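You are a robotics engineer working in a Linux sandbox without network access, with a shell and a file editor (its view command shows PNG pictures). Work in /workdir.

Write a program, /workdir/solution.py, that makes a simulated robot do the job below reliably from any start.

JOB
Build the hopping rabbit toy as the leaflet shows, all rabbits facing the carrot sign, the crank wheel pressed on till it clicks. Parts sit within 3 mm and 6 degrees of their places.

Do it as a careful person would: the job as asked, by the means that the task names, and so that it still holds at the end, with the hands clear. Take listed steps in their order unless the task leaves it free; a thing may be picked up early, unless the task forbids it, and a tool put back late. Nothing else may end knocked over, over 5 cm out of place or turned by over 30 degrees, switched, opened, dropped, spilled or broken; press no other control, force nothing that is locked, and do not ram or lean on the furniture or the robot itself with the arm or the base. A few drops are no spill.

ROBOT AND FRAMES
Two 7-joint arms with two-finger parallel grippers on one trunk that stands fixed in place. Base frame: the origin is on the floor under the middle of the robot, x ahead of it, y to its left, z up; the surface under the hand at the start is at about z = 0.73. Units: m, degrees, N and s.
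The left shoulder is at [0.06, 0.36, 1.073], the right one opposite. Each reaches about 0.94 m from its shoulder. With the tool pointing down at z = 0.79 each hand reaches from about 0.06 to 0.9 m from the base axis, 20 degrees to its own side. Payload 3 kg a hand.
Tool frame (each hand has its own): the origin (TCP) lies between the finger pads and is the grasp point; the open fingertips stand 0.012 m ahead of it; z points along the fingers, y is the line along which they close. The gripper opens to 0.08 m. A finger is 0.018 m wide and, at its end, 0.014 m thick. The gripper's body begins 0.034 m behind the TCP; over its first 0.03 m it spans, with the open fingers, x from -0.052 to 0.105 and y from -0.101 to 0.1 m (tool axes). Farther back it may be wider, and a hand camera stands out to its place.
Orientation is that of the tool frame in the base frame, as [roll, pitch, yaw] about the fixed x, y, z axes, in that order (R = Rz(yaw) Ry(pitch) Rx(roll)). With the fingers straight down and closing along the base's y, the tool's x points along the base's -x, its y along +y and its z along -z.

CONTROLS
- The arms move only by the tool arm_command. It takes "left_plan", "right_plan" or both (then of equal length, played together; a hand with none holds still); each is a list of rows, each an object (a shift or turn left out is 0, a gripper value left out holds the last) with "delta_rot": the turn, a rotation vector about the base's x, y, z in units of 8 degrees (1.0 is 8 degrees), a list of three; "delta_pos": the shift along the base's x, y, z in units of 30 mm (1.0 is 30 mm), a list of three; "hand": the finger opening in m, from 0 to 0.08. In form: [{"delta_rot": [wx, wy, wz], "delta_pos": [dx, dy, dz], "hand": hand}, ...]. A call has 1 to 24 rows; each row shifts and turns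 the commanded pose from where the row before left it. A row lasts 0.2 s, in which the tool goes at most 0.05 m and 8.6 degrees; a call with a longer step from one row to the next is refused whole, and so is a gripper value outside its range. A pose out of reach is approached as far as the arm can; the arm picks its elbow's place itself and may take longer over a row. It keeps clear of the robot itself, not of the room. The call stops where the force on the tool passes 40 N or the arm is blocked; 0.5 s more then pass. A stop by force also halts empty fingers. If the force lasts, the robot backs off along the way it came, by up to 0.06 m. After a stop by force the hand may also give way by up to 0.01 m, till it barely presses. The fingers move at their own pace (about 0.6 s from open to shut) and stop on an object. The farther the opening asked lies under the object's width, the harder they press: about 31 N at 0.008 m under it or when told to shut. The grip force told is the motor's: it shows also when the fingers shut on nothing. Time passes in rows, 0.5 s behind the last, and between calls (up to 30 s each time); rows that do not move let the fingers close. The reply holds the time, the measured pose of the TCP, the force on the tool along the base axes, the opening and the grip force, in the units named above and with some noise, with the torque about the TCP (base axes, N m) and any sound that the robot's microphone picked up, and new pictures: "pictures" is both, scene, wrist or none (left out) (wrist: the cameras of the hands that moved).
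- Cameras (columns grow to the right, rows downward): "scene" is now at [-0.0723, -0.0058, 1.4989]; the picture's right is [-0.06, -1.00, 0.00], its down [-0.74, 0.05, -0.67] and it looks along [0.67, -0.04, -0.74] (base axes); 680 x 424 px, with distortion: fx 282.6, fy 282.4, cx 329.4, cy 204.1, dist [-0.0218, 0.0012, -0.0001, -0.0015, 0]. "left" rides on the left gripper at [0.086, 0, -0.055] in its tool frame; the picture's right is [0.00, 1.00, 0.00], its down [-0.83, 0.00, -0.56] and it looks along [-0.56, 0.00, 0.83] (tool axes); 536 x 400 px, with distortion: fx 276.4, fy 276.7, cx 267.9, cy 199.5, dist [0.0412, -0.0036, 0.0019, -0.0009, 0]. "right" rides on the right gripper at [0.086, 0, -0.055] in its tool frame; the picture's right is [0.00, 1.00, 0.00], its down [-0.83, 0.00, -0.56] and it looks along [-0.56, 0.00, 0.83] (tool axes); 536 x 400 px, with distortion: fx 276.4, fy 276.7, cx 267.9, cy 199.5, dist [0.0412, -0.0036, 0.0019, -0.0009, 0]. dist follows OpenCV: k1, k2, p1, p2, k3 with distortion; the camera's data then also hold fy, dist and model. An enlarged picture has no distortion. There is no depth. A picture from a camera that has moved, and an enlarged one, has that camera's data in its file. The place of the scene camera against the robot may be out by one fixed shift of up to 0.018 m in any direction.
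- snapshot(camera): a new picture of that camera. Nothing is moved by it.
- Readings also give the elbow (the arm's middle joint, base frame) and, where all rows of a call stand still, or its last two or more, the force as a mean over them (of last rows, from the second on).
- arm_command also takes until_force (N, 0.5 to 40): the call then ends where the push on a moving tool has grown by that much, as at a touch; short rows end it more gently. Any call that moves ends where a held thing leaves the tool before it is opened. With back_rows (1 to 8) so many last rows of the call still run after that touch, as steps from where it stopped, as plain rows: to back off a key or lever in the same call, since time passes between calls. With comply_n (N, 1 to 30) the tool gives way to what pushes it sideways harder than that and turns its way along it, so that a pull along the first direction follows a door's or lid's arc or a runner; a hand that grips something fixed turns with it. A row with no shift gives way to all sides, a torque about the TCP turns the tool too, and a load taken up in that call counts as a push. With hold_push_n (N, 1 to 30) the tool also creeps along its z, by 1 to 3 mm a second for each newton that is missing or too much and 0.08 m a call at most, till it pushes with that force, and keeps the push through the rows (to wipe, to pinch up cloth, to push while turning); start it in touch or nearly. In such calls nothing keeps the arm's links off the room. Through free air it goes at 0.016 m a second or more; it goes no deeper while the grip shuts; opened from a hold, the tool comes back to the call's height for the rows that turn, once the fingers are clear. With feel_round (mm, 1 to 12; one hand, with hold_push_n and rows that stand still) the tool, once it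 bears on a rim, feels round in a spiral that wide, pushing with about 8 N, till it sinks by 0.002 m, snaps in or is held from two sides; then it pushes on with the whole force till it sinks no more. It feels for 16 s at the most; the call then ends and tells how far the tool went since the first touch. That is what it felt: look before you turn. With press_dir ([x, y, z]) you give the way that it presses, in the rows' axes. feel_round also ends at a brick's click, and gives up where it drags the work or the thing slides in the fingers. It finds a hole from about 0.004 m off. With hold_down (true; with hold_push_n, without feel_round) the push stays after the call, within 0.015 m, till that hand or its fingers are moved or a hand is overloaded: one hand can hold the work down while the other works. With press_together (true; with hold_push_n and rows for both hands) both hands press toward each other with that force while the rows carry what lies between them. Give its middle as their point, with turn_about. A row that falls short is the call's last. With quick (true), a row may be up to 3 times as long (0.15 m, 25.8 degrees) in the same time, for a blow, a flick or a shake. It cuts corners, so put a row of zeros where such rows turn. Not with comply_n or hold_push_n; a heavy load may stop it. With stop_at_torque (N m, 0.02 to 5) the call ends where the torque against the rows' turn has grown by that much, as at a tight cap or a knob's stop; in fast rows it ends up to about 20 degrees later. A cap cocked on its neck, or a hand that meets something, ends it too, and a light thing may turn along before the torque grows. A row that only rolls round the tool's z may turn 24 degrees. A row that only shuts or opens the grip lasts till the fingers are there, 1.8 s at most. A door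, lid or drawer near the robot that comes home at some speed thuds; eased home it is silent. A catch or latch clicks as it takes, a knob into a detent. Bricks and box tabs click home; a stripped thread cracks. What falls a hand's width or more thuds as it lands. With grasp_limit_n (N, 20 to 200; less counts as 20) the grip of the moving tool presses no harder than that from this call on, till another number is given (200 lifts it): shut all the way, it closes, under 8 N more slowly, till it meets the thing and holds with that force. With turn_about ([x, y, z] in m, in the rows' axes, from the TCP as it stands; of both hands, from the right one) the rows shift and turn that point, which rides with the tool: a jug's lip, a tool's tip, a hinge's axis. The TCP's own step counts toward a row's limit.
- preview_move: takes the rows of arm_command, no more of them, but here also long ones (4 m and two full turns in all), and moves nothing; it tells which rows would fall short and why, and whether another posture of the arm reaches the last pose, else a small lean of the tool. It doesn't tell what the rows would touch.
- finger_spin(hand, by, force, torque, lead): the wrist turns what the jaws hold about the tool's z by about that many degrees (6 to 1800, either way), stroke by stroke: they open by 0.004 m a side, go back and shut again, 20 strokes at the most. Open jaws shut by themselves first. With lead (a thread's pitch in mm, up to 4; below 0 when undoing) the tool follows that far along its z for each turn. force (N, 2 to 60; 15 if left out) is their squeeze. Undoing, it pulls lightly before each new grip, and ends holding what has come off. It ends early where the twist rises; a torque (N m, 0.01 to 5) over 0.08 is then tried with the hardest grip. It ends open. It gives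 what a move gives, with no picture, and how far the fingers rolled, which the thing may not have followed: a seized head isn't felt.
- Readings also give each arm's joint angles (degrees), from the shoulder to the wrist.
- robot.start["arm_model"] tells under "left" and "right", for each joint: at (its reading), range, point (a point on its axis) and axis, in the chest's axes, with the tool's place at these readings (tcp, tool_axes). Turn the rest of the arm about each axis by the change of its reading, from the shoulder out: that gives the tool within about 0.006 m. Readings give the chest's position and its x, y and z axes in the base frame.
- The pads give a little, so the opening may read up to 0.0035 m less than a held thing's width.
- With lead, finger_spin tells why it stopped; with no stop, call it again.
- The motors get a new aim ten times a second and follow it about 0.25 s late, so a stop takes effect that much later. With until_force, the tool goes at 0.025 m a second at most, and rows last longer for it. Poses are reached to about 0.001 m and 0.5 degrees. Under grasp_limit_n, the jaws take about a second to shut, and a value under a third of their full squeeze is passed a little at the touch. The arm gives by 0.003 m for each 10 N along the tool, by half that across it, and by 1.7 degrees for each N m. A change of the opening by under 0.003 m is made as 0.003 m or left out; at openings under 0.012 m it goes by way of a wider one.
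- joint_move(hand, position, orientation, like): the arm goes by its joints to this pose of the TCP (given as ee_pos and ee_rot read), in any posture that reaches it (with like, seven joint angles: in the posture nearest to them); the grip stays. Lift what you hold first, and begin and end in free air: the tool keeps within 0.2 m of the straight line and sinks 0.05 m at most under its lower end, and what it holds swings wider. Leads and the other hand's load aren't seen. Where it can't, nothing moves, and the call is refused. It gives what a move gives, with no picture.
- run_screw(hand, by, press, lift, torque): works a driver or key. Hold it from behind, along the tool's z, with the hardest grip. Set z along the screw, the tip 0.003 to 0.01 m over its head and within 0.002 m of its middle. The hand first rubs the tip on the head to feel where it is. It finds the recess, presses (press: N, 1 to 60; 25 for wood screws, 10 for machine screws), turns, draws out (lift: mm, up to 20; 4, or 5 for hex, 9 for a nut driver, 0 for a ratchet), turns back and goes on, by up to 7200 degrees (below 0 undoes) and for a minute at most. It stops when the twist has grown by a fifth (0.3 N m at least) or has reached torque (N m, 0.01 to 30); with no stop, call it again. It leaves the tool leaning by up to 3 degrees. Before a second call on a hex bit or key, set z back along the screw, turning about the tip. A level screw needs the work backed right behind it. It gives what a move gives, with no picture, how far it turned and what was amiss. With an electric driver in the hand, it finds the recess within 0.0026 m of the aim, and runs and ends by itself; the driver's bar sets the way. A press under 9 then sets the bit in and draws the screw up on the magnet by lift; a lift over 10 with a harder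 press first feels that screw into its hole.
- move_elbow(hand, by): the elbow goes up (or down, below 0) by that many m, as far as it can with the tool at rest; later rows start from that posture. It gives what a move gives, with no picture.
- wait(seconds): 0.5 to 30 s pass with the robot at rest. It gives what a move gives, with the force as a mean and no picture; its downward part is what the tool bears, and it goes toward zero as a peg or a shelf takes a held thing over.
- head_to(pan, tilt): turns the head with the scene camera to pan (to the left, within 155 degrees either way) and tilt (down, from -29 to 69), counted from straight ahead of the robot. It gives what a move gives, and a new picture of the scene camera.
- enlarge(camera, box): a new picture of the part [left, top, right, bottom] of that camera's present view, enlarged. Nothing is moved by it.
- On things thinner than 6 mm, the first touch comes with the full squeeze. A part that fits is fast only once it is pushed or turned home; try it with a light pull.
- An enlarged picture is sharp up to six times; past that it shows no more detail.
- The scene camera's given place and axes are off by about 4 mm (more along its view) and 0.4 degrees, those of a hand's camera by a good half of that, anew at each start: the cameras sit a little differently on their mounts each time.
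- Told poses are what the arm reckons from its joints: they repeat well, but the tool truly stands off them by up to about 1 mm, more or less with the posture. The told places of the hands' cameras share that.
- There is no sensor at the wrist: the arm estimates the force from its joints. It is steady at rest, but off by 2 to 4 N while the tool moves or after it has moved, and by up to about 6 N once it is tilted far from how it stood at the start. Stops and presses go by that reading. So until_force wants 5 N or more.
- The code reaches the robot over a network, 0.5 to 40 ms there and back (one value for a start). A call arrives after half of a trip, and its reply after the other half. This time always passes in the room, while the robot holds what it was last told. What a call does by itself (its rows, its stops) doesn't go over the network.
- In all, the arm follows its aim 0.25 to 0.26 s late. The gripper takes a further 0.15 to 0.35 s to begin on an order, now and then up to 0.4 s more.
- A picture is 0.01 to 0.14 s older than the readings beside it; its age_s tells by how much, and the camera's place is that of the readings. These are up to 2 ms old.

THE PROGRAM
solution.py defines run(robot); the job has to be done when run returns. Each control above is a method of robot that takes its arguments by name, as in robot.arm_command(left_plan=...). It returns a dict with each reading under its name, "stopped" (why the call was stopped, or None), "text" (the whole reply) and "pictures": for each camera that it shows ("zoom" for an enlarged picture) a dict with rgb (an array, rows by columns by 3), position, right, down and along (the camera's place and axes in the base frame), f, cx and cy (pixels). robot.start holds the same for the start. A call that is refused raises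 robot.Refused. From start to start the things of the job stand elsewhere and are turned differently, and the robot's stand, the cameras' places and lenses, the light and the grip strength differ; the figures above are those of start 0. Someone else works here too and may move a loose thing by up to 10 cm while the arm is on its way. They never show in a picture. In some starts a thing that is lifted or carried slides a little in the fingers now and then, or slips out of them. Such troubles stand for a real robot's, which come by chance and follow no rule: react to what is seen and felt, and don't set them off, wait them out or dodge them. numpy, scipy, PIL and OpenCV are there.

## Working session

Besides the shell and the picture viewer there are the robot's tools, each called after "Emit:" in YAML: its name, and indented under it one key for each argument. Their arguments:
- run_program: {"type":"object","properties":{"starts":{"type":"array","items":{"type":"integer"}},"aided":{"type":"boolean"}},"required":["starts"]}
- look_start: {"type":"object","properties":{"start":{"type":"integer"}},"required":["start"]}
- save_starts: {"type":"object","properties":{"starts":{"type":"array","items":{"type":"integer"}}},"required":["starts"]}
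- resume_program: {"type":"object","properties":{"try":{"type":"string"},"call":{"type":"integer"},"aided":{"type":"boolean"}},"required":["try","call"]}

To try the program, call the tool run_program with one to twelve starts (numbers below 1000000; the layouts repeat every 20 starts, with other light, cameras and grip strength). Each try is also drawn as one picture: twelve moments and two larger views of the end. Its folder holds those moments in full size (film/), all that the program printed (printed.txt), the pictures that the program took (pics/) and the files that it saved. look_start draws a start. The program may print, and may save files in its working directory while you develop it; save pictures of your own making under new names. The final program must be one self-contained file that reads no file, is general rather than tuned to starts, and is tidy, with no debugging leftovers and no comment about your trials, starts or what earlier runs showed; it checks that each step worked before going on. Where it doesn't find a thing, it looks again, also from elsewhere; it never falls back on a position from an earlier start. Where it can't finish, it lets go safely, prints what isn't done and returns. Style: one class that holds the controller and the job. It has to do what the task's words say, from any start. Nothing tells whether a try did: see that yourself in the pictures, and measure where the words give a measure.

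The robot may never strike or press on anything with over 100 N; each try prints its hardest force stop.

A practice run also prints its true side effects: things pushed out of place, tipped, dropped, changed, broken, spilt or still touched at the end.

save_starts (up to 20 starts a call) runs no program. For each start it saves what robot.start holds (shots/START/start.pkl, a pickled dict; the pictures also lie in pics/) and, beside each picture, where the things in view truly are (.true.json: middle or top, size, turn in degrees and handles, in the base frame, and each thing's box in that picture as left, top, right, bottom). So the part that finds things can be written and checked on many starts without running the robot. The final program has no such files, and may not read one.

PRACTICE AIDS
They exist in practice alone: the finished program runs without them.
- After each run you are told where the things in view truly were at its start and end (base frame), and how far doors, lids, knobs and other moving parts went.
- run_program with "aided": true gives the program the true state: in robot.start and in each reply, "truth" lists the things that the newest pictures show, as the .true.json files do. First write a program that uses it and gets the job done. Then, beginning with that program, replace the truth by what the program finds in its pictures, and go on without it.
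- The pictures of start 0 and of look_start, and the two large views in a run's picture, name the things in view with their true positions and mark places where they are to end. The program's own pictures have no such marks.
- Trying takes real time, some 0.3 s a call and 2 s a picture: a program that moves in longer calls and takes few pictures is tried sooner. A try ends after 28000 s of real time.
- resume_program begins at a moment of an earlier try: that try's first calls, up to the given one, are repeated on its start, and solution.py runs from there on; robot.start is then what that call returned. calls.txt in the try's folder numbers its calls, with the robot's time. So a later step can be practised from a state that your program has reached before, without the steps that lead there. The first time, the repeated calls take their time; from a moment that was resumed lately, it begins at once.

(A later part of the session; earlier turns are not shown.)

```bash
cd /workdir && cat src/20_kit.py; dev/lg 055_start116 170 | grep -n -i "crank\|shaft" | tail -40
```

```text
# ---------------------------------------------------------------- the kit

WALL_Y = 100.0
CAM_Y = (66.0, 12.0, -42.0)
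CARROT_Y = -82.0
CAM_RADIUS = 20.0
CAM_CENTRES = ((0.0, -7.0), (6.06, 3.5), (-6.06, 3.5))

PLINTH = shape(prism(rounded(100, 250, 6), 0, 18, holes=[rectangle(44.5, 5.5, 0, y) for y in (WALL_Y, -WALL_Y)]))
WALL = shape(prism(mirrored([
    (19.5, 0), (22, 3.5), (22, 11), (40, 11), (40, 51), (29, 93), (23, 93), (23, 104.5), (20.5, 108),
    (13.5, 108), (11, 104.5), (11, 93), (7.8, 93), (4.35, 89), (4.35, 45)]), -2.5, 2.5, ALONG_Y))
SHAFT = shape(
    prism(circle(4), -126.4, -124, ALONG_Y, taper=(0.62, 1)),
    prism(circle(4), -124, 111, ALONG_Y),
    prism(circle(4), 111, 112, ALONG_Y, taper=(1, 0.74)),
    prism(circle(8), 88, 94.1, ALONG_Y),
    prism(circle(8), 94.1, 96.4, ALONG_Y, taper=(1, 0.74)),
    prism(circle(8), -94.1, -88, ALONG_Y),
    prism(circle(8), -96.4, -94.1, ALONG_Y, taper=(0.74, 1)),
    *[prism(circle(CAM_RADIUS, -x, z), y - 7.2, y + 7.2, ALONG_Y) for y, (x, z) in zip(CAM_Y, CAM_CENTRES)])
CRANK = shape(
    prism(circle(22, sides=48), -0.8, 0, ALONG_Y, holes=[circle(4.8)], taper=(1, 0.962)),
    prism(circle(22, sides=48), -16.3, -0.8, ALONG_Y),
    prism(circle(22, sides=48), -17.1, -16.3, ALONG_Y, taper=(0.962, 1)),
    prism(circle(5, 0, -14), -39, -17.1, ALONG_Y))
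DECK = shape(prism(rounded(58, 228, 4.3), 0, 10, holes=(
    [rectangle(12.6, 5.6, x, y) for x in (17, -17) for y in (WALL_Y, -WALL_Y)]
    + [rectangle(16.4, 16.4, 0, y) for y in CAM_Y] + [rectangle(5.4, 10.4, 0, CARROT_Y)])))
GUIDE = shape(
    prism(rectangle(16, 16), 0, 2.5, taper=(13 / 16, 1)),
    prism(rectangle(16, 16), 2.5, 14),
    prism(rectangle(22, 22), 14, 26, holes=[rectangle(11.4, 11.4)]))
RABBIT = shape(
    prism(rectangle(8, 8), 0, 1.6, taper=(0.63, 1)),
    prism(rectangle(8, 8), 1.6, 70),
    prism([(-15.5, 62), (9.5, 62), (12.1, 63.4), (15.6, 66.4), (19, 65.5), (22.3, 66.8), (23.8, 70.1),
           (22.6, 73.6), (19, 74.9), (18.2, 80.5), (13.8, 85.7), (8.1, 88.8), (-1.6, 89.2), (-2.5, 94.3),
           (0.8, 100.6), (2.9, 107.6), (2.8, 112.1), (0.1, 113.7), (-3.2, 110.5), (-6.3, 105.1), (-8, 111.4),
           (-10.4, 114.3), (-13.1, 111.3), (-13.8, 104.6), (-12.9, 96.2), (-17.7, 94.6), (-21.5, 90.9),
           (-22.7, 86.9), (-21, 82.7), (-16.9, 80.2), (-12.4, 79.8), (-13.1, 74.1), (-11.4, 68.4),
           (-15.6, 67.8), (-17.9, 66.5), (-18, 63.6)], -2.5, 2.5, ALONG_X))
CARROT = shape(prism(mirrored([
    (3.5, 0), (4.8, 2.5), (4.8, 13), (6.5, 13), (10.5, 43), (8, 51), (4, 51), (11, 69), (4, 64),
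    (0, 74)]), -2.5, 2.5, ALONG_X))
MAT = shape(block((-160, 160), (-350, 350), (-20, 0)))
HOLDERS = shape(
    *[block((48, 92), (y + side - 3, y + side + 3), (0, 14)) for y in (190, 245) for side in (5.9, -5.9)],
    *[prism(rectangle(22.8, 22.8, -70, y), 0, 26, holes=[rectangle(8.8, 8.8, -70, y)]) for y in (170, 242, 314)],
    *[prism(rectangle(31, 31, -70, y), 0, 8, holes=[rectangle(17, 17, -70, y)]) for y in (-185, -240, -295)],
    *[block((-56, -34), (y - 4, y + 4), (0, 26)) for y in (104, -104)],
    *[block((x - 3.1, x + 3.1), (y - 4, y + 4), (26, 34)) for x in (-52.8, -37.2) for y in (104, -104)],
    *[block((x - 3, x + 3), (-302, -278), (0, 14)) for x in (64.1, 75.9)],
    *[block((-151, -93), (y - 5, y + 5), (0, 10)) for y in (40, -62)],
    *[block((x - 3, x + 3), (-207.5, -189.5), (0, 6)) for x in (51, 89)],
    block((62, 78), (-226.5, -216.5), (0, 3)))

BOARD = joined((MAT, np.eye(4)), (HOLDERS, np.eye(4)))
TABLE_Z = -20.0
TABLE = shape(block((-300, 500), (-900, 900), (-60, TABLE_Z)))
LEAFLET = shape(prism([(-450, 30), (-205, 30), (-300, 260), (-450, 260)], -350, 350, ALONG_Y))

# A grip is the usual way to take an upright part; a pinch is a pair of faces to take it by from any side.
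Grip = namedtuple("Grip", "side point yaw leans")
Pinch = namedtuple("Pinch", "point yaw width roll", defaults=(0,))
# within: how well it must be lined up along x and y; sunk: how deep it stands in its holder;
# twins: moves that leave it the same; rests: turns after which it can be laid on a flat top.
Kind = namedtuple("Kind", "shape form width within sunk twins rests grips pinches")
WALLS = Kind(WALL, "flat", 5, (0.6, 0.15), 14, spun(2), [(90, 0, 0)],
             [Grip("left", (-17, 0, 79), 0, (0, 15)), Grip("right", (-17, 0, 79), 0, (0, 35))],
             [Pinch((0, 0, 100), 90, 46), Pinch((-17, 0, 100), 90, 12), Pinch((0, 0, 7), 90, 44),
              *[Pinch((x, 0, z), 0, 5) for x, z in ((-17, 79), (-17, 98), (-30, 45), (-30, 20), (0, 10))]])
SHAFTS = Kind(SHAFT, "round", 8, (0.6, 0.6), 8, spun(1), [(0, 0, 0)],
              [Grip("left", (0, 39, 0), -90, (0, 0)), Grip("right", (0, -65, 0), 90, (0, 0))],
              [Pinch((0, y, 0), 90, 8) for y in (39, -15, -65)])
CRANKS = Kind(CRANK, "round", 43, None, 0, spun(1), [(0, 0, 0), (-90, 0, 0), (180, 0, 0)],
              [Grip("right", (0, -11, -4), -90, (-15, -15))],
              [Pinch((0, -14, 0), 90, 43, roll) for roll in range(0, 180, 15)])
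DECKS = Kind(DECK, "solid", 58, (0.6, 0.15), 0, [np.eye(4), shift(z=10) @ turn(y=180)], [(0, 0, 0)],
             [Grip("left", (0, 22, 5), -90, (0, 0)), Grip("right", (0, -22, 5), 90, (0, 0))],
             [*[Pinch((0, y, 5), 90, 58) for y in (22, -22, 85, -85)], Pinch((19, 0, 5), 90, 10, 90)])
GUIDES = Kind(GUIDE, "solid", 22, (0.4, 0.4), 8, spun(4), [(0, 0, 0), (0, 90, 0), (0, 105, 0), (0, 180, 0)],
              [Grip(side, (0, 0, 24), 0, (0, 30)) for side in ("right", "left")],
              [Pinch((0, 0, 21), 0, 22), Pinch((0, 0, 26), 0, 22), Pinch((-5, 0, 20), 0, 22), Pinch((0, 0, 7), 0, 16),
               Pinch((0, 0, 13), 90, 26, 90)])
RABBITS = Kind(RABBIT, "flat", 5, (0.4, 0.4), 26, spun(1), [(0, 90, 0), (0, -90, 0)],
               [Grip("left", (0, -2, 83), -90, (15, 45))],
               [Pinch((0, -2, 83), 90, 5), *[Pinch((0, 0, z), yaw, 8) for z in (45, 28, 10) for yaw in (0, 90)],
                Pinch((0, 3, 68), 0, 41.5)])
CARROTS = Kind(CARROT, "flat", 5, (0.15, 0.6), 14, spun(2), [(0, 90, 0)],
               [Grip("right", (0, 0, 44), 90, (30, 40))],
               [Pinch((0, 0, 43), 0, 21), Pinch((0, 0, 4), 0, 9.6), Pinch((0, 0, 44), 90, 5), Pinch((0, 0, 20), 90, 5)])

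# home: on the mat; seat: on the plinth; depth: how far it goes into its parent.
Part = namedtuple("Part", "kind home seat parent depth")
PARTS = {
    "right wall": Part(WALLS, (70, 190, 0), (0, -WALL_Y, 7), "plinth", 11),
    "left wall": Part(WALLS, (70, 245, 0), (0, WALL_Y, 7), "plinth", 11),
    "cam shaft": Part(SHAFTS, (-45, 0, 30), (0, 0, 56), "plinth", 52),
    "crank wheel": Part(CRANKS, (70, -189.5, 22), (0, -112, 56), "cam shaft", 14),
    "deck": Part(DECKS, (-122, 0, 10), (0, 0, 100), "plinth", 15),
    "left guide": Part(GUIDES, (-70, -185, 0), (0, CAM_Y[0], 96), "deck", 14),
    "middle guide": Part(GUIDES, (-70, -240, 0), (0, CAM_Y[1], 96), "deck", 14),
    "right guide": Part(GUIDES, (-70, -295, 0), (0, CAM_Y[2], 96), "deck", 14),
    "yellow rabbit": Part(RABBITS, (-70, 314, 0), (0, CAM_Y[2], 69), "right guide", 53),
    "pink rabbit": Part(RABBITS, (-70, 242, 0), (0, CAM_Y[1], 69), "middle guide", 53),
    "white rabbit": Part(RABBITS, (-70, 170, 0), (0, CAM_Y[0], 69), "left guide", 53),
    "carrot sign": Part(CARROTS, (70, -290, 0), (0, CARROT_Y, 97), "deck", 13),
}
SHAPES = {"mat": BOARD, "plinth": PLINTH, **{name: part.kind.shape for name, part in PARTS.items()}}
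HOMES = {"mat": (0, 0, 0), "plinth": (60, 0, 0), **{name: part.home for name, part in PARTS.items()}}
KIT = joined((MAT, np.eye(4)), *[(SHAPES[name], shift(*HOMES[name])) for name in ("plinth", *PARTS)])


# ---------------------------------------------------------------- the hand

GROOVE = 3.7
HAND = shape(block((-24, 24), (-102, 102), (-100, -33)), block((-53, -24), (-19, 19), (-80, -37)),
             block((24, 92), (-19, 19), (-88, -63)),
             prism([(-73, -64), (-92, -51), (-112, -75), (-92, -89)], -19, 19, ALONG_Y),
             prism(circle(50, sides=8), -280, -100))
WRIST = shape(block((-55, 55), (-55, 55), (-55, 55)))
HAND_UNDERSIDE = np.array(
    [(x, y, -34) for x in (-22, 22) for y in range(-100, 101, 25)]
    + [(x, y, z) for x, z in ((-52, -38), (74, -64), (92, -52), (111, -75)) for y in (-18, 18)], float)


@cache
def fingers(gap):
    side_view = np.array([(0, 10.7), (0, -5.8), (7.5, -5.8), (8, -36), (36, -36), (16, -5), (15.5, 10.7)])
    finger = shape(prism(side_view + [gap / 2, 0], -10, 10, ALONG_X))
    return joined((finger, np.eye(4)), (finger, turn(z=180)))


def pad_edges(gap):
    """The edges of the black pads that the hand's camera sees best."""
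    one = np.array([[(9, 9.75, -5.24), (9, 9.75, 9.96)], [(9, 1, 9.96), (9, 9.5, 9.96)],
                    [(-8.8, 1, -5.24), (-8.8, 6, -5.24)]]) + [0, gap / 2, 0]
    return shape(lines=np.vstack([one, one * [1, -1, 1]]))


def cube(centre, half):
    return centre + half * (np.indices((2, 2, 2)).reshape(3, -1).T * 2 - 1)


67:== cam shaft call 80 t 70
68: PLAN cam shaft left w 8 tcp [0. 39. 3.7] lean/yaw 0 -90 -> 0 -90 to plinth [0. 0. 56.] 0.2s
71: v026 c83 pick cam shaft +0 moved [-0.21 1.07 -0.5 0.16 0.01 -0.03] match 0.92 true [-0.9 0.1 -0.7]
73: v027 c86 pick cam shaft +0 moved [0.11 0.31 0.4 0.05 0.07 0.02] match 0.90 true [-0.8 0.5 -0.2]
78: v028 c91 measure_held cam shaft +0 moved [0.01 0.47 0.07 0.6 -0.26 -0.17] match 0.85 true [-0.4 0.6 -0.5]
81: v029 c94 measure_held cam shaft +0 moved [-0.03 -0. -0.11 0.1 -0.06 -0.02] match 0.85 true [0. 0.5 -1.2]
84: v030 c97 measure_held cam shaft +0 moved [0. -0.04 0.03 -0.09 -0.01 0.] match 0.83 true [-0.4 0.7 -1.]
85: PECK cam shaft True
90: v031 c102 check cam shaft +0 moved [0.05 0.19 0.17 -0.04 -0.58 0.15] match 0.89 true [-1.1 0.6 -0.6]
91:== crank wheel call 102 t 104
92: PLAN crank wheel right w 43 tcp [0. -12. -1.9] lean/yaw 15 -90 -> 15 -90 to cam shaft [0. -112. 0.] 0.1s
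95: v032 c106 pick crank wheel +0 moved [1.74 0.4 0.66 0.27 0.04 -0.] match 0.84 true [0.7 0.5 1.1]
97: v033 c109 pick crank wheel +0 moved [0.08 0.16 -0.05 0.04 0.01 -0.] match 0.94 true [0.8 0.7 1.]
105: v035 c118 measure_held crank wheel +0 moved [0.03 0.17 0.15 0.05 0.02 -0.02] match 0.95 true [0.9 -0.6 1.1]
107: v036 c121 measure_held crank wheel +0 moved [0. -0.04 -0.03 0.03 -0.02 0.03] match 0.70 true [0.7 0.1 1.4]
108: v036 c121 fit_crank right wall +0 moved [1.61 -0.28 2.62 0.24 -0.12 -0.03] match 0.93 true [1. -0.4 1.5]
109: v036 c121 fit_crank cam shaft +0 moved [1.58 -0.72 -0. 0. 0.01 -0.04] match 0.90 true [0.5 -0.1 1.9]
114: v037 c127 check crank wheel +0 moved [0.08 -0.07 -0. 0.27 0.82 0.01] match 0.96 true [1.3 0.4 0.8]
139: v038 c140 press_crank right wall +0 moved [0.16 0.68 0.42 -0. -0.03 -0.05] match 0.90 true [1.2 0.3 1.9]
140: v038 c140 check crank wheel +0 moved [-0.69 1.65 0.69 -0.03 -3.28 -0.04] match 0.90 true [0.6 0.1 1.5]
395: v112 c404 check crank wheel +0 moved [-1.09 0.69 -3.19 0.11 -2.5 0.12] match 0.89 true [-0.9 -2.1 -0.3]
396:PRINT the crank wheel does not sit right
```

```bash
cd /workdir && cat dev/cat.py; python dev/cat.py 3 'runs/054_start124/pics/228_right.png' 'runs/054_start124/pics/229_zoom.png' 'runs/054_start124/pics/231_right.png' 'runs/054_start124/pics/232_zoom.png' 'runs/054_start124/pics/239_right.png' 'runs/054_start124/pics/240_zoom.png'; dev/lg 055_start116 170 | sed -n 385,400p
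```

```text
import sys,cv2,glob,numpy as np
# cat.py cols files... : tiles all 536x400 panes of the files into pics/t.png
cols=int(sys.argv[1]); P=[]
for f in sys.argv[2:]:
    f,_,sel=f.partition(':'); f=sorted(glob.glob(f))[0]; im=cv2.imread(f); n=max(1,im.shape[1]//536)
    for i in (range(n) if not sel else [int(c) for c in sel]):
        p=cv2.resize(im[:,i*536:(i+1)*536] if im.shape[0]<=400 else im,(536,400)); cv2.putText(p,'/'.join(f.split('/')[-2:])[4:-4],(5,15),0,0.5,(0,255,255),1); P.append(p)
while len(P)%cols: P.append(P[0]*0)
cv2.imwrite('/workdir/pics/t.png',np.vstack([np.hstack(P[i:i+cols]) for i in range(0,len(P),cols)]))
 v106 c390 set_right deck +3 moved [-2.08 1.79 -2.34 0.18 -0.09 -0.07] match 0.94 true None
 v106 c390 check carrot sign +0 moved [0.15 -0.58 0.05 -0.01 0. -0.17] match 0.89 true [0.7 -1.4 0.7]
== INSPECT call 390
 move c391 t458 l err [0.3 0.1 0.2] F [-0.3, -0.2, 0.3] gap 80.0 at [620. 489. 1100.] q [-4 4 -9 110 1 66 -13]
 move c392 t461 r err [-0.4 0. -0.1] F [0.5, 1.7, 0.9] gap 79.8 at [537. -118. 997.] q [22 -4 6 144 20 16 -30]
 v107 c394 inspect plinth +12 moved [-2.02 -0.47 -0.04 0.05 0.13 -0.04] match 0.77 true [-0.6 -2.1 0.1]
 v108 c396 check yellow rabbit +0 moved [0.39 0.71 -3.25 0.04 0.87 -0.32] match 0.88 true [-0.5 -1.4 0.7]
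 v109 c398 check pink rabbit +0 moved [0.01 0.57 -2.32 0.06 0.12 -0.43] match 0.90 true [-0.2 -1.6 -0.6]
 v110 c400 check white rabbit +0 moved [-0.21 0. -3.16 0.21 0.6 -0.24] match 0.87 true [-1. -2.4 0.6]
 v111 c402 check carrot sign +0 moved [0.89 0.02 -0.54 0.01 0.01 0.06] match 0.93 true [-0.6 -1.5 -0.1]
 v112 c404 check crank wheel +0 moved [-1.09 0.69 -3.19 0.11 -2.5 0.12] match 0.89 true [-0.9 -2.1 -0.3]
PRINT the crank wheel does not sit right
 move c405 t467 r err [-0.6 0.1 0.2] F [0.4, 0.3, 0.1] gap 79.8 at [619. -491. 1100.] q [-2 3 -11 110 0 66 -14]
PRINT The toy is built.
```

View /workdir/pics/t.png

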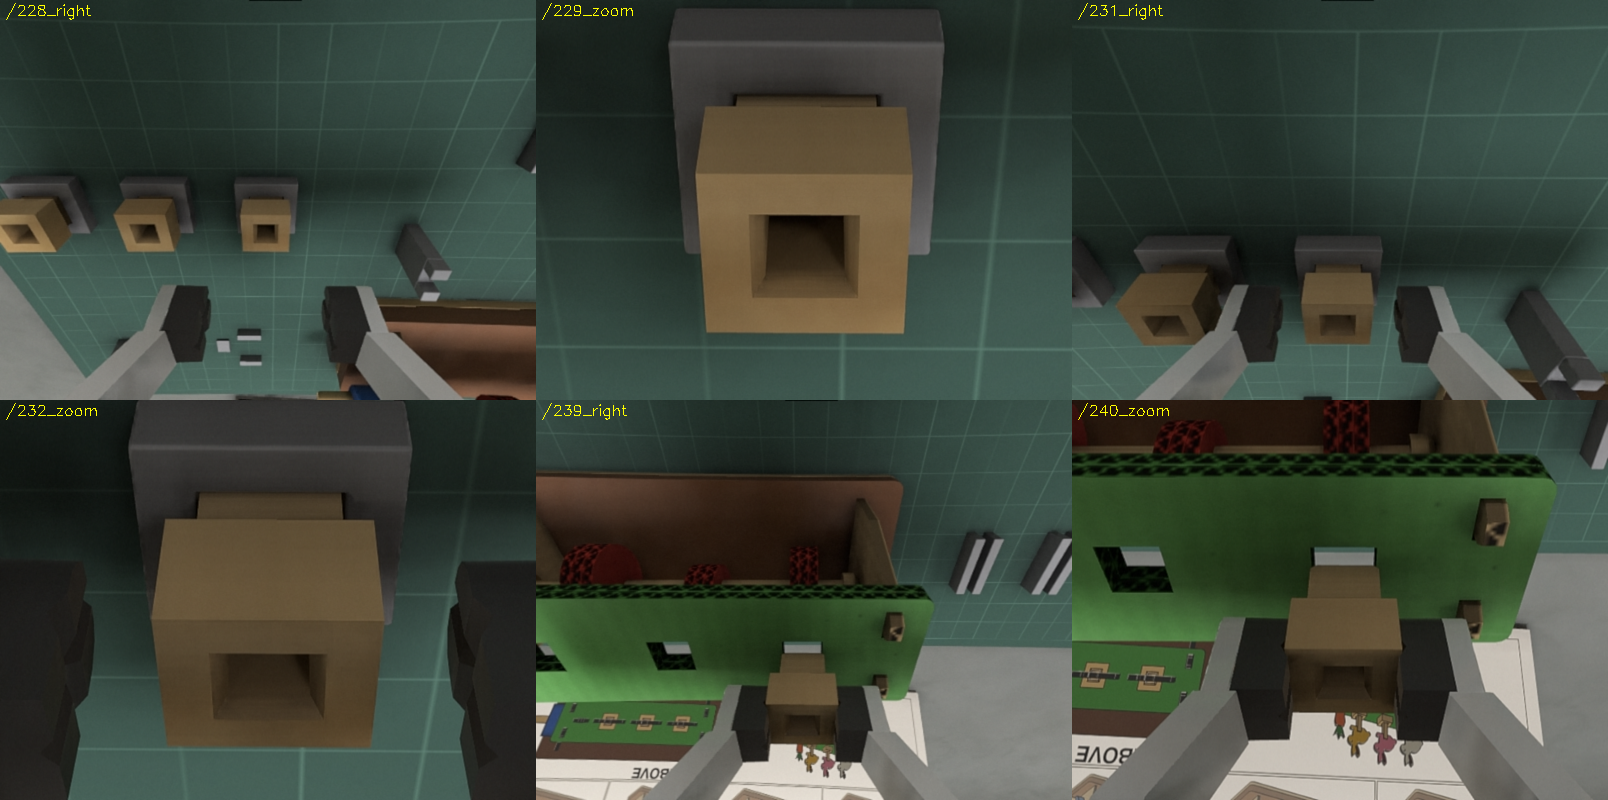

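```bash
cd /workdir && ls runs/054_start124/pics | grep png | awk -F_ '$1>=240 && $1<=340' | tr '\n' ' '; python dev/cat.py 3 'runs/054_start124/pics/262_right.png' 'runs/054_start124/pics/263_zoom.png' 'runs/054_start124/pics/265_right.png' 'runs/054_start124/pics/266_zoom.png' 'runs/054_start124/pics/274_right.png' 'runs/054_start124/pics/275_zoom.png'
```

```text
240_zoom.png 245_right.png 250_right.png 251_zoom.png 253_right.png 254_zoom.png 257_right.png 258_zoom.png 262_right.png 263_zoom.png 265_right.png 266_zoom.png 270_left.png 271_zoom.png 274_right.png 275_zoom.png 279_left.png 280_zoom.png 283_right.png 284_zoom.png 288_left.png 289_zoom.png 292_right.png 293_zoom.png 296_left.png 297_zoom.png 306_right.png 307_zoom.png 310_right.png 311_right.png 312_zoom.png 313_right.png 314_zoom.png 315_right.png 316_zoom.png 317_right.png 318_zoom.png 320_right.png 321_right.png 322_zoom.png 324_right.png 325_zoom.png 327_right.png 328_zoom.png 333_right.png 334_zoom.png 336_right.png 337_zoom.png 340_right.png 
```

View /workdir/pics/t.png

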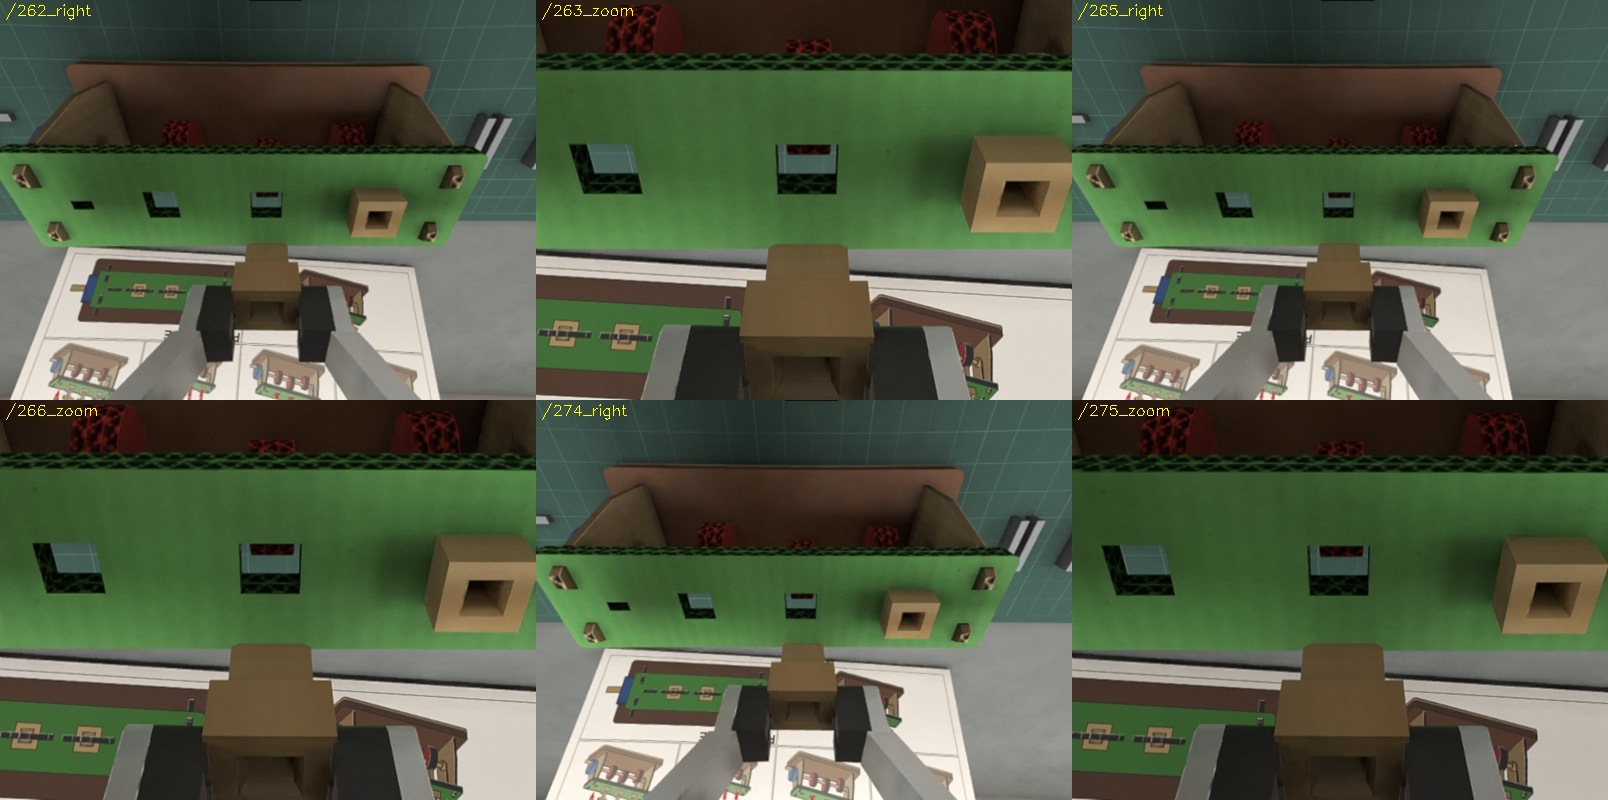

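```bash
cd /workdir && cat src/30_vision.py | sed -n 1,330p
```

```text
# ---------------------------------------------------------------- pictures

View = namedtuple("View", "image camera focal centre dist scene")
Fit = namedtuple("Fit", "pose match")
# How far a thing may be off: the spread of its shifts and turns, the spans from which its edges are
# drawn in, and the shift and the turn within a plane over which it is sought if it is not there.
Leeway = namedtuple("Leeway", "spread spans reach angle plane", defaults=(0, 0, ALONG_Z))
PLAUSIBLE, FOUND, SURE = 0.35, 0.6, 0.85


def told_camera(picture):
    camera = shift(*np.multiply(picture["position"], 1000))
    axes = np.stack([picture["right"], picture["down"], picture["along"]], 1)
    camera[:3, :3] = Rotation.from_matrix(axes).as_matrix()
    return camera


def as_view(picture, camera, scene=()):
    focal = np.array([picture["f"], picture.get("fy", picture["f"])])
    centre = np.array([picture["cx"], picture["cy"]]) - 0.5
    return View(picture["rgb"].astype(np.float32), camera, focal, centre, picture.get("dist", np.zeros(5)), scene)


def project(view, points):
    """Pixel coordinates and depths of points given in the base frame."""
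    local = (points - view.camera[:3, 3]) @ view.camera[:3, :3]
    depth = np.maximum(local[..., 2], 1e-3)
    x, y = np.clip(local[..., 0] / depth, -5, 5), np.clip(local[..., 1] / depth, -5, 5)
    k1, k2, p1, p2, k3 = view.dist
    r = np.minimum(x * x + y * y, 4)
    bulge = 1 + r * (k1 + r * (k2 + r * k3))
    bent = np.stack([x * bulge + 2 * p1 * x * y + p2 * (r + 2 * x * x),
                     y * bulge + p1 * (r + 2 * y * y) + 2 * p2 * x * y], -1)
    return bent * view.focal + view.centre, local[..., 2]


def in_frame(view, pixels, margin):
    height, width = view.image.shape[:2]
    return ((pixels > margin) & (pixels < np.array([width, height]) - 1 - margin)).all(-1)


def box_around(view, points, margin=16, least=0.2):
    """The part of the picture to enlarge for these points, or None if that gains nothing."""
    size = np.array(view.image.shape[1::-1])
    pixels = project(view, points)[0]
    low, high = np.maximum(pixels.min(0) - margin, 0), np.minimum(pixels.max(0) + margin, size)
    share = max(((high - low) / size).max(), least)
    if share > 0.85 or (high <= low).any():
        return None
    corner = np.clip((low + high - share * size) / 2, 0, size - share * size)
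    return [int(value) for value in np.r_[corner, corner + share * size]]


def sample(image, pixels):
    flat = pixels.reshape(len(pixels), -1, 2).astype(np.float32)
    values = cv2.remap(image, flat, None, cv2.INTER_LINEAR, borderMode=cv2.BORDER_REPLICATE)
    return values.reshape(*pixels.shape[:-1], -1)


def colour_at(view, points):
    return sample(view.image, project(view, points)[0])


def edge_points(thing, pose, view, others=(), spacing=7.0):
    """Points on the thing's visible edges (in its frame), and the edges' normals in the picture."""
    eye = view.camera[:3, 3]
    sight = unit(carry(inverse(pose), eye) - thing.ends.mean(1))
    facing = np.einsum("efk,ek->ef", thing.normals, sight)
    front = facing >= 0
    drawn = (front[:, 0] != front[:, 1]) | (thing.sharp & (facing.min(1) >= 0))
    ends = thing.ends[drawn]
    pixels, depth = project(view, carry(pose, ends))
    length = np.linalg.norm(pixels[:, 1] - pixels[:, 0], axis=1) * (depth.max(1) > 10)
    total = np.r_[0, np.cumsum(np.minimum(length, 4000))]
    marks = np.arange(spacing / 2, total[-1], spacing)
    edge = np.searchsorted(total, marks) - 1
    part = (marks - total[edge]) / np.diff(total)[edge]
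    run = ends[edge, 1] - ends[edge, 0]
    points = ends[edge, 0] + run * part[:, None]
    pixels, depth = project(view, carry(pose, points))
    keep = in_frame(view, pixels, 4) & (depth > 20)
    keep[keep] = in_sight(carry(pose, points[keep]), eye, [(thing, pose), *others, *view.scene])
    tangent = unit(project(view, carry(pose, points[keep] + 0.05 * unit(run[keep])))[0] - pixels[keep])
    return points[keep], tangent[:, ::-1] * [1, -1]


def edges_near(view, pixels, normals, span):
    """Along each normal the four best steps in colour: their distances and strengths."""
    across = np.arange(-span - 3, span + 3.1, 0.5)
    along = np.linspace(-3, 3, 5)
    tangents = normals[:, ::-1] * [-1, 1]
    grid = (pixels[:, None, None] + across[:, None, None] * normals[:, None, None]
            + along[:, None] * tangents[:, None, None])
    slope = gaussian_filter1d(sample(view.image, grid).mean(2), 1.6, axis=1, order=1)
    strength = 2 * np.linalg.norm(slope, axis=2)
    before, here, after = strength[:, :-2], strength[:, 1:-1], strength[:, 2:]
    peaks = np.where((here > before) & (here >= after) & (here > 2.5), here, 0)
    place = across[1:-1] + 0.25 * (before - after) / np.minimum(before - 2 * here + after, -1e-6)
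    best = np.argsort(-peaks / (1 + (across[1:-1] / span) ** 2), axis=1)[:, :4]
    return np.take_along_axis(place, best, 1), np.take_along_axis(peaks, best, 1)


def pixel_slopes(view, pose, points, normals):
    """How far the points move along their normals for a small shift and turn of the pose."""
    to_camera = inverse(view.camera) @ pose
    local = carry(to_camera, points)
    flat = normals * view.focal / local[:, 2:]
    push = np.c_[flat, -(flat * local[:, :2]).sum(1) / local[:, 2]] @ to_camera[:3, :3]
    return np.c_[push, np.radians(np.cross(points, push))]


def best_change(slopes, place, trust, reach, stiffness, away):
    """The small change of pose that puts most points on an edge, out of many starting guesses."""
    likely = inverse((slopes.T / reach ** 2) @ slopes * 12 / len(reach) + stiffness)
    changes = np.random.default_rng(0).standard_normal((32, 6)) @ np.linalg.cholesky(likely).T
    changes[0] = 0
    products = (slopes[:, :, None] * slopes[:, None]).reshape(-1, 36)
    for share in np.geomspace(0.3, 0.08, 8):
        scale = np.maximum(reach * share, 0.7)
        closeness = 1 / (1 + ((place - (changes @ slopes.T)[..., None]) / scale[:, None]) ** 2)
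        pull = trust * closeness ** 2
        weight = pull.max(2) / (4 * scale ** 2)
        target = place[np.arange(len(place)), pull.argmax(2)]
        score = (trust * closeness).max(2).sum(1) / 4 - ((changes + away) @ stiffness * (changes + away)).sum(1)
        changes = np.linalg.solve((weight @ products).reshape(-1, 6, 6) + stiffness,
                                  ((weight * target) @ slopes - stiffness @ away)[..., None])[..., 0]
    return changes[score.argmax()]


def fit(thing, guess, views, spread, others=(), spans=(2.5, 0.8), prior=None):
    """Draws the thing's edges onto those in the views, from up to the spans away.

    The spread tells how far the pose may be from the prior, in the prior's shifts and turns.
    """
    prior = guess if prior is None else prior
    pose, match = guess, 0.0
    stiffness = np.diag(np.asarray(spread, float) ** -2.0)
    for span in spans:
        rows = []
        for view in views:
            points, normals = edge_points(thing, pose, view, others)
            if len(points):
                pixels, depth = project(view, carry(pose, points))
                reach = float(np.clip(span * view.focal[0] / np.median(depth), 2, 30))
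                place, strength = edges_near(view, pixels, normals, reach)
                rows.append((pixel_slopes(view, pose, points, normals), place, strength, np.full(len(points), reach)))
        if not rows:
            return Fit(guess, 0.0)
        slopes, place, strength, reach = (np.concatenate(column) for column in zip(*rows))
        change = best_change(slopes, place, strength / (strength + 6), reach, stiffness, offset(pose, prior))
        pose = pose @ step(change)
        miss = np.abs(place - (slopes @ change)[:, None])
        match = ((miss < 1.2) & (strength > 0)).any(1).sum() / (len(miss) + 5)
    return Fit(pose, match)


def edge_field(image):
    """Per pixel, the edge's normal as a doubled angle, of length 1 where the edge is plain."""
    light = cv2.GaussianBlur(np.sqrt(image + 10), (0, 0), 0.8)
    across, down = (cv2.Sobel(light, cv2.CV_32F, *order, scale=1 / 8) for order in ((1, 0), (0, 1)))
    parts = np.dstack([(across ** 2 - down ** 2).sum(2), (2 * across * down).sum(2), (across ** 2 + down ** 2).sum(2)])
    parts = cv2.GaussianBlur(parts, (0, 0), 0.8)
    return cv2.GaussianBlur(parts[..., :2] / (parts[..., 2:] + 0.15), (0, 0), 0.8)


def coarse(view, point, grain):
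    """The view scaled down till a pixel covers about the grain at this point."""
    size = np.array(view.image.shape[1::-1])
    small = (size * min(np.linalg.norm(point - view.camera[:3, 3]) / grain / view.focal[0], 1)).round().astype(int)
    return view._replace(image=cv2.resize(view.image, tuple(small), interpolation=cv2.INTER_AREA),
                         focal=view.focal * small / size, centre=(view.centre + 0.5) * small / size - 0.5)


def search(thing, guesses, view, reach, others=(), count=3, grain=1.0, plane=np.eye(4)):
    """The poses whose edges best meet the picture's, from the guesses shifted along the plane's x and y.

    The grain is the size of the smallest detail to go by.
    """
    centre = carry(guesses[0], thing.corners.mean(0))
    view = coarse(view, centre, grain)
    field = np.pad(edge_field(view.image), ((1, 1), (1, 1), (0, 0)))
    pitch = 2.0 * np.linalg.norm(centre - view.camera[:3, 3]) / view.focal[0]
    line = np.arange(-(reach // pitch), reach // pitch + 1) * pitch
    shifts = np.stack(np.meshgrid(line, line), -1).reshape(-1, 2) @ plane[:3, :2].T
    found = []
    for guess in guesses:
        points, normals = edge_points(thing, guess, view, others, spacing=2.0)
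        if len(points) < 12:
            continue
        some = np.unique(np.linspace(0, len(points) - 1, 100).astype(int))
        points, (across, down) = carry(guess, points[some]), normals[some].T
        seen = sample(field, project(view, points + shifts[:, None])[0] + 1)
        score = (seen[..., 0] @ (across ** 2 - down ** 2) + seen[..., 1] @ (2 * across * down)) / (len(points) + 10)
        grid = score.reshape(len(line), -1).astype(np.float32)
        peaks = np.flatnonzero(grid == cv2.dilate(grid, np.ones((5, 5))))
        found += [(score[i], shift(*shifts[i]) @ guess) for i in peaks[np.argsort(-score[peaks])[:count]]]
    best = []
    for _, pose in sorted(found, key=lambda entry: -entry[0]):
        if len(best) < count and all(apart(thing, pose, other) > 2 * pitch for other in best):
            best.append(pose)
    return best


def apart(thing, one, other):
    """How far the thing's corners are at most between two poses."""
    return np.linalg.norm(carry(one - other, thing.corners), axis=1).max()


def best_fit(thing, guesses, views, spread, others, spans):
    fits = [fit(thing, guess, views, spread, others, spans) for guess in guesses]
    return max(fits, key=lambda found: found.match, default=Fit(None, 0.0))


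def find(thing, guess, views, others, leeway):
    """Fits the thing; where it is not plainly at the guess, seeks it in the first view."""
    spread, spans, reach, angle, plane = leeway
    found = fit(thing, guess, views, spread, others, spans)
    if reach and found.match < SURE:
        grain = max(reach / 50, 1.0)
        steps = int(np.radians(angle) * np.abs(thing.corners @ plane[:3, :2]).max() / (3 * grain)) + 1
        guesses = [guess @ turn(*spin * plane[:3, 2]) for spin in np.linspace(-angle, angle, 2 * steps + 1)]
        guesses = search(thing, guesses, views[0], reach, others, grain=grain, plane=guess @ plane)
        sought = best_fit(thing, guesses, views, spread, others, spans)
        if sought.match > found.match + 0.05:
            return sought
    return found


def find_mat(view, height):
    """The rough pose of the green mat, with the brown plinth on its far half, and how well it agrees."""
    cell, origin = 10.0, np.array([-100.0, -1000.0])
    rows, columns = np.mgrid[:160, :200]
    pixels = project(view, np.dstack([origin[0] + rows * cell, origin[1] + columns * cell, 0 * rows + height]))[0]
    red, green, _ = np.moveaxis(sample(view.image, pixels), 2, 0)
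    tint = np.where(in_frame(view, pixels, 0), (green - red) / (green + red + 10), np.nan)
    tint = np.nan_to_num(np.clip((tint - np.nanmedian(tint)) / 0.08 - 1, -1, 1), nan=-0.5).astype(np.float32)
    best = -np.inf, None
    ahead, aside = np.mgrid[-45:46, -45:46] * cell
    for yaw in range(-180, 180, 3):
        x, y = np.moveaxis(np.dstack([ahead, aside]) @ turn(z=yaw)[:2, :2], 2, 0)
        mat, rim = (abs(x) < 160) & (abs(y) < 350), (abs(x) < 200) & (abs(y) < 390)
        plinth = (abs(x - 70) < 50) & (abs(y) < 125)
        pattern = (2.0 * mat - rim - 2.0 * plinth).astype(np.float32)
        score = cv2.matchTemplate(tint, pattern, cv2.TM_CCORR) / rim.sum()
        place = np.unravel_index(score.argmax(), score.shape)
        if score[place] > best[0]:
            best = score[place], shift(*(origin + (np.array(place) + 45) * cell), height) @ turn(z=yaw)
    return best[::-1]


# ---------------------------------------------------------------- things that lie anywhere

CELL = 1.5
# What a part can lie on: how far its colour can be trusted, how much it counts if a spot is too bright,
# and its colour over that of the area which is sampled for it.
Ground = namedtuple("Ground", "thing trust by_brightness tone", defaults=(0, 1))
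GROUNDS = (Ground(PLINTH, 0.4, 0.55, (1.9, 1.0, 0.85)), Ground(DECK, 0.4), Ground(HOLDERS, 0.4),
           Ground(MAT, 1, 0.3), Ground(TABLE, 1, 0.3))


def covered(view, scene, margin=2):
    """The pixels within the margin of the scene's solids."""
    mask = np.zeros(view.image.shape[:2], np.uint8)
    for thing, pose in scene:
        for body in thing.prisms:
            corners = np.array([(*corner, z) for corner in body.rings[0] for z in (body.low, body.high)])
            pixels, depth = project(view, carry(pose @ body.frame, corners))
            if depth.min() > 0:
                cv2.fillConvexPoly(mask, cv2.convexHull(pixels.round().astype(np.int32)), 1)
    return cv2.dilate(mask, np.ones((2 * margin + 1, 2 * margin + 1))) > 0


def overhead(view, mat):
    """The mat and the table, redrawn as if the camera looked straight down; NaN where they are not in sight."""
    eye = carry(inverse(mat), view.camera[:3, 3])
    x, y = np.meshgrid(np.arange(-195, 400, CELL), np.arange(650, -650, -CELL))
    image = np.where(covered(view, view.scene, 12)[..., None], np.nan, view.image)
    image[[0, -1]] = image[:, [0, -1]] = np.nan
    image = sample(image, project(view, carry(mat, np.dstack([x, y, 0 * x])))[0])
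    centre = (eye[:2] - [x[0, 0], y[0, 0]]) * [1, -1] / CELL
    return View(image, mat @ shift(*eye) @ turn(x=180), np.full(2, eye[2] / CELL), centre, np.zeros(5), ())


def oddness(view, mat, parts):
    """An overhead view that is 1 where the colour is not that of what should lie there, below 0 where it is, else 0."""
    view = overhead(view, mat)
    seen = np.isfinite(view.image[..., 0])
    on_mat = covered(view, [(MAT, mat @ np.diag([0.98, 0.99, 0, 1]))], 0)
    on_table = ~covered(view, [(MAT, mat), (LEAFLET, mat @ np.diag([1, 2, 0, 1]))])
    parts = sorted(parts, key=lambda part: -carry(part[1], part[0].corners)[:, 2].max())
    layers = [(covered(view, [part]), part[0]) for part in parts]
    layers += [(covered(view, [(HOLDERS, mat)], 1), HOLDERS), (on_mat, MAT), (on_table, TABLE)]
    free, distance, least = seen.copy(), np.ones(seen.shape), np.zeros(seen.shape)
    for area, thing in layers:
        ground = next((ground for ground in GROUNDS if ground.thing is thing), None)
        sampled = on_mat & seen if thing is PLINTH else area & free
        if ground and sampled.any():
            usual = np.median(view.image[sampled], 0) * ground.tone
            shade = np.minimum(view.image.sum(2, keepdims=True) / usual.sum(), 1)
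            change = np.log((view.image + 10) / (shade * usual + 10))
            tint = np.linalg.norm((change[..., ::2] - change[..., 1:2]) * np.sqrt(shade), axis=2)
            distance[area] = np.fmin(distance, np.maximum(tint, ground.by_brightness * change.mean(2)))[area]
            least[area & free] = -ground.trust
        free &= ~area
    odd = np.clip((distance - 0.22) / 0.05, least, least < 0)
    return view._replace(image=cv2.medianBlur(odd.astype(np.float32), 5))


def heat(odd, size):
    return cv2.GaussianBlur(np.maximum(odd.image, 0), (0, 0), size / 4)


def odd_spots(odd, scene, size, count=3):
    """The points of the scene that lie behind the largest odd patches."""
    eye, warmth = odd.camera[:3, 3], heat(odd, size)
    peaks = np.argwhere((warmth == cv2.dilate(warmth, np.ones((int(size), int(size))))) & (warmth > 0.04))
    for row, column in peaks[np.argsort(-warmth[tuple(peaks.T)])[:count]]:
        ground = carry(odd.camera, CELL * np.r_[[column, row] - odd.centre, odd.focal[0]])
        ray = eye + (ground - eye) * np.linspace(0.3, 1.2, 300)[:, None]
        yield ray[in_sight(ray, eye, scene).argmin()]


def silhouette_scores(points, spins, centres, odd, grain):
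    """How well the points cover the odd pixels, for each spin about each centre."""
    origin, depth = project(odd, centres.mean(0))
    pixels = project(odd, points @ spins.inv().as_matrix() + centres.mean(0))[0] - origin
    grain *= odd.focal[0] / max(depth, 1)
    cells = (pixels / grain).round().astype(int)
    low, size = cells.min((0, 1)), np.ptp(cells, axis=(0, 1)) + 1
    masks = np.zeros((len(spins), *size), np.float32)
```

```bash
cd /workdir && cat dev/c1.py; cat runs/054_start124/pics/262_right.json; cat runs/054_start124/pics/263_zoom.json; ls runs/054_start124/pics | head -30; cat mk.sh
```

```text
# replay calibrate from saved views: c1.py RUN
import sys,pickle,numpy as np,cv2,glob,time
exec(''.join(open(f).read() for f in sorted(glob.glob('/workdir/src/*.py'))))
np.set_printoptions(precision=2,suppress=True,linewidth=200)
def load(f):
    d=pickle.load(open(f,'rb')); return d,[View(i.astype('f4'),c,fo,ce,di,()) for i,c,fo,ce,di in d['views']]
def draw(view,thing,pose):
    im=np.clip(view.image[...,::-1]*1.8,0,255).astype('u1').copy(); pts,n=edge_points(thing,pose,view,())
    if len(pts):
        for a in project(view,carry(pose,pts))[0]: cv2.circle(im,(int(a[0]*16),int(a[1]*16)),14,(255,255,0),-1,cv2.LINE_AA,4)
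    return cv2.resize(im,(536,400))
if __name__=='__main__':
    rows=[]
    for k in (1,3):
        d,views=load('runs/%s/v%03d.pkl'%(sys.argv[1],k)); tool=d['tool']; pads=pad_edges(d['gap'])
        guesses=search(pads,[raised(tool,h) for h in (-4,-2,0,2,4)],views[0],8,grain=0.3)
        black=np.array([(9,sign*(d['gap']/2+7.5),z) for sign in (1,-1) for z in (-2,2,6)])
        fits=[fit(pads,g,views,(3,3,3,.25,.25,.25),spans=(1.5,.6,.25),prior=tool) for g in guesses]
        for f in fits: print(d['side'],offset(f.pose,tool),'%.2f'%f.match,colour_at(views[0],carry(f.pose,black)).mean())
        f=max(fits,key=lambda e:e.match-colour_at(views[0],carry(e.pose,black)).mean()/200)
        rows.append(np.hstack([draw(v,pads,f.pose) for v in views]))
    cv2.imwrite('pics/t.png',np.vstack(rows))
{"position": [0.5889, 0.0617, 0.9806], "right": [-0.0004, 1.0, 0.0032], "down": [0.8209, -0.0015, 0.571], "along": [0.571, 0.0028, -0.8209], "f": 276.4, "cx": 267.9, "cy": 199.5, "fy": 276.7, "dist": [0.0412, -0.0036, 0.0019, -0.0009, 0], "model": "radial", "age_s": 0.022}{"position": [0.5889, 0.0617, 0.9806], "right": [-0.0004, 1.0, 0.0032], "down": [0.8209, -0.0015, 0.571], "along": [0.571, 0.0028, -0.8209], "f": 535.2, "cx": 274.0, "cy": 157.2, "age_s": 0.042}000_left.json
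000_left.png
000_right.json
000_right.png
000_scene.json
000_scene.png
002_left.json
002_left.png
003_zoom.json
003_zoom.png
004_zoom.json
004_zoom.png
005_left.json
005_left.png
006_right.json
006_right.png
007_zoom.json
007_zoom.png
008_zoom.json
008_zoom.png
009_right.json
009_right.png
010_left.json
010_left.png
012_zoom.json
012_zoom.png
016_left.json
016_left.png
017_zoom.json
017_zoom.png
#!/bin/bash
# mk.sh final | mk.sh 'python settings' [extra file]
cd /workdir
if [ "$1" = final ]; then cat src/*.py > solution.py; else cat src/*.py dev/hook.py $2 > solution.py; echo "$1" >> solution.py; fi
python -c "import ast;ast.parse(open('solution.py').read())"
```

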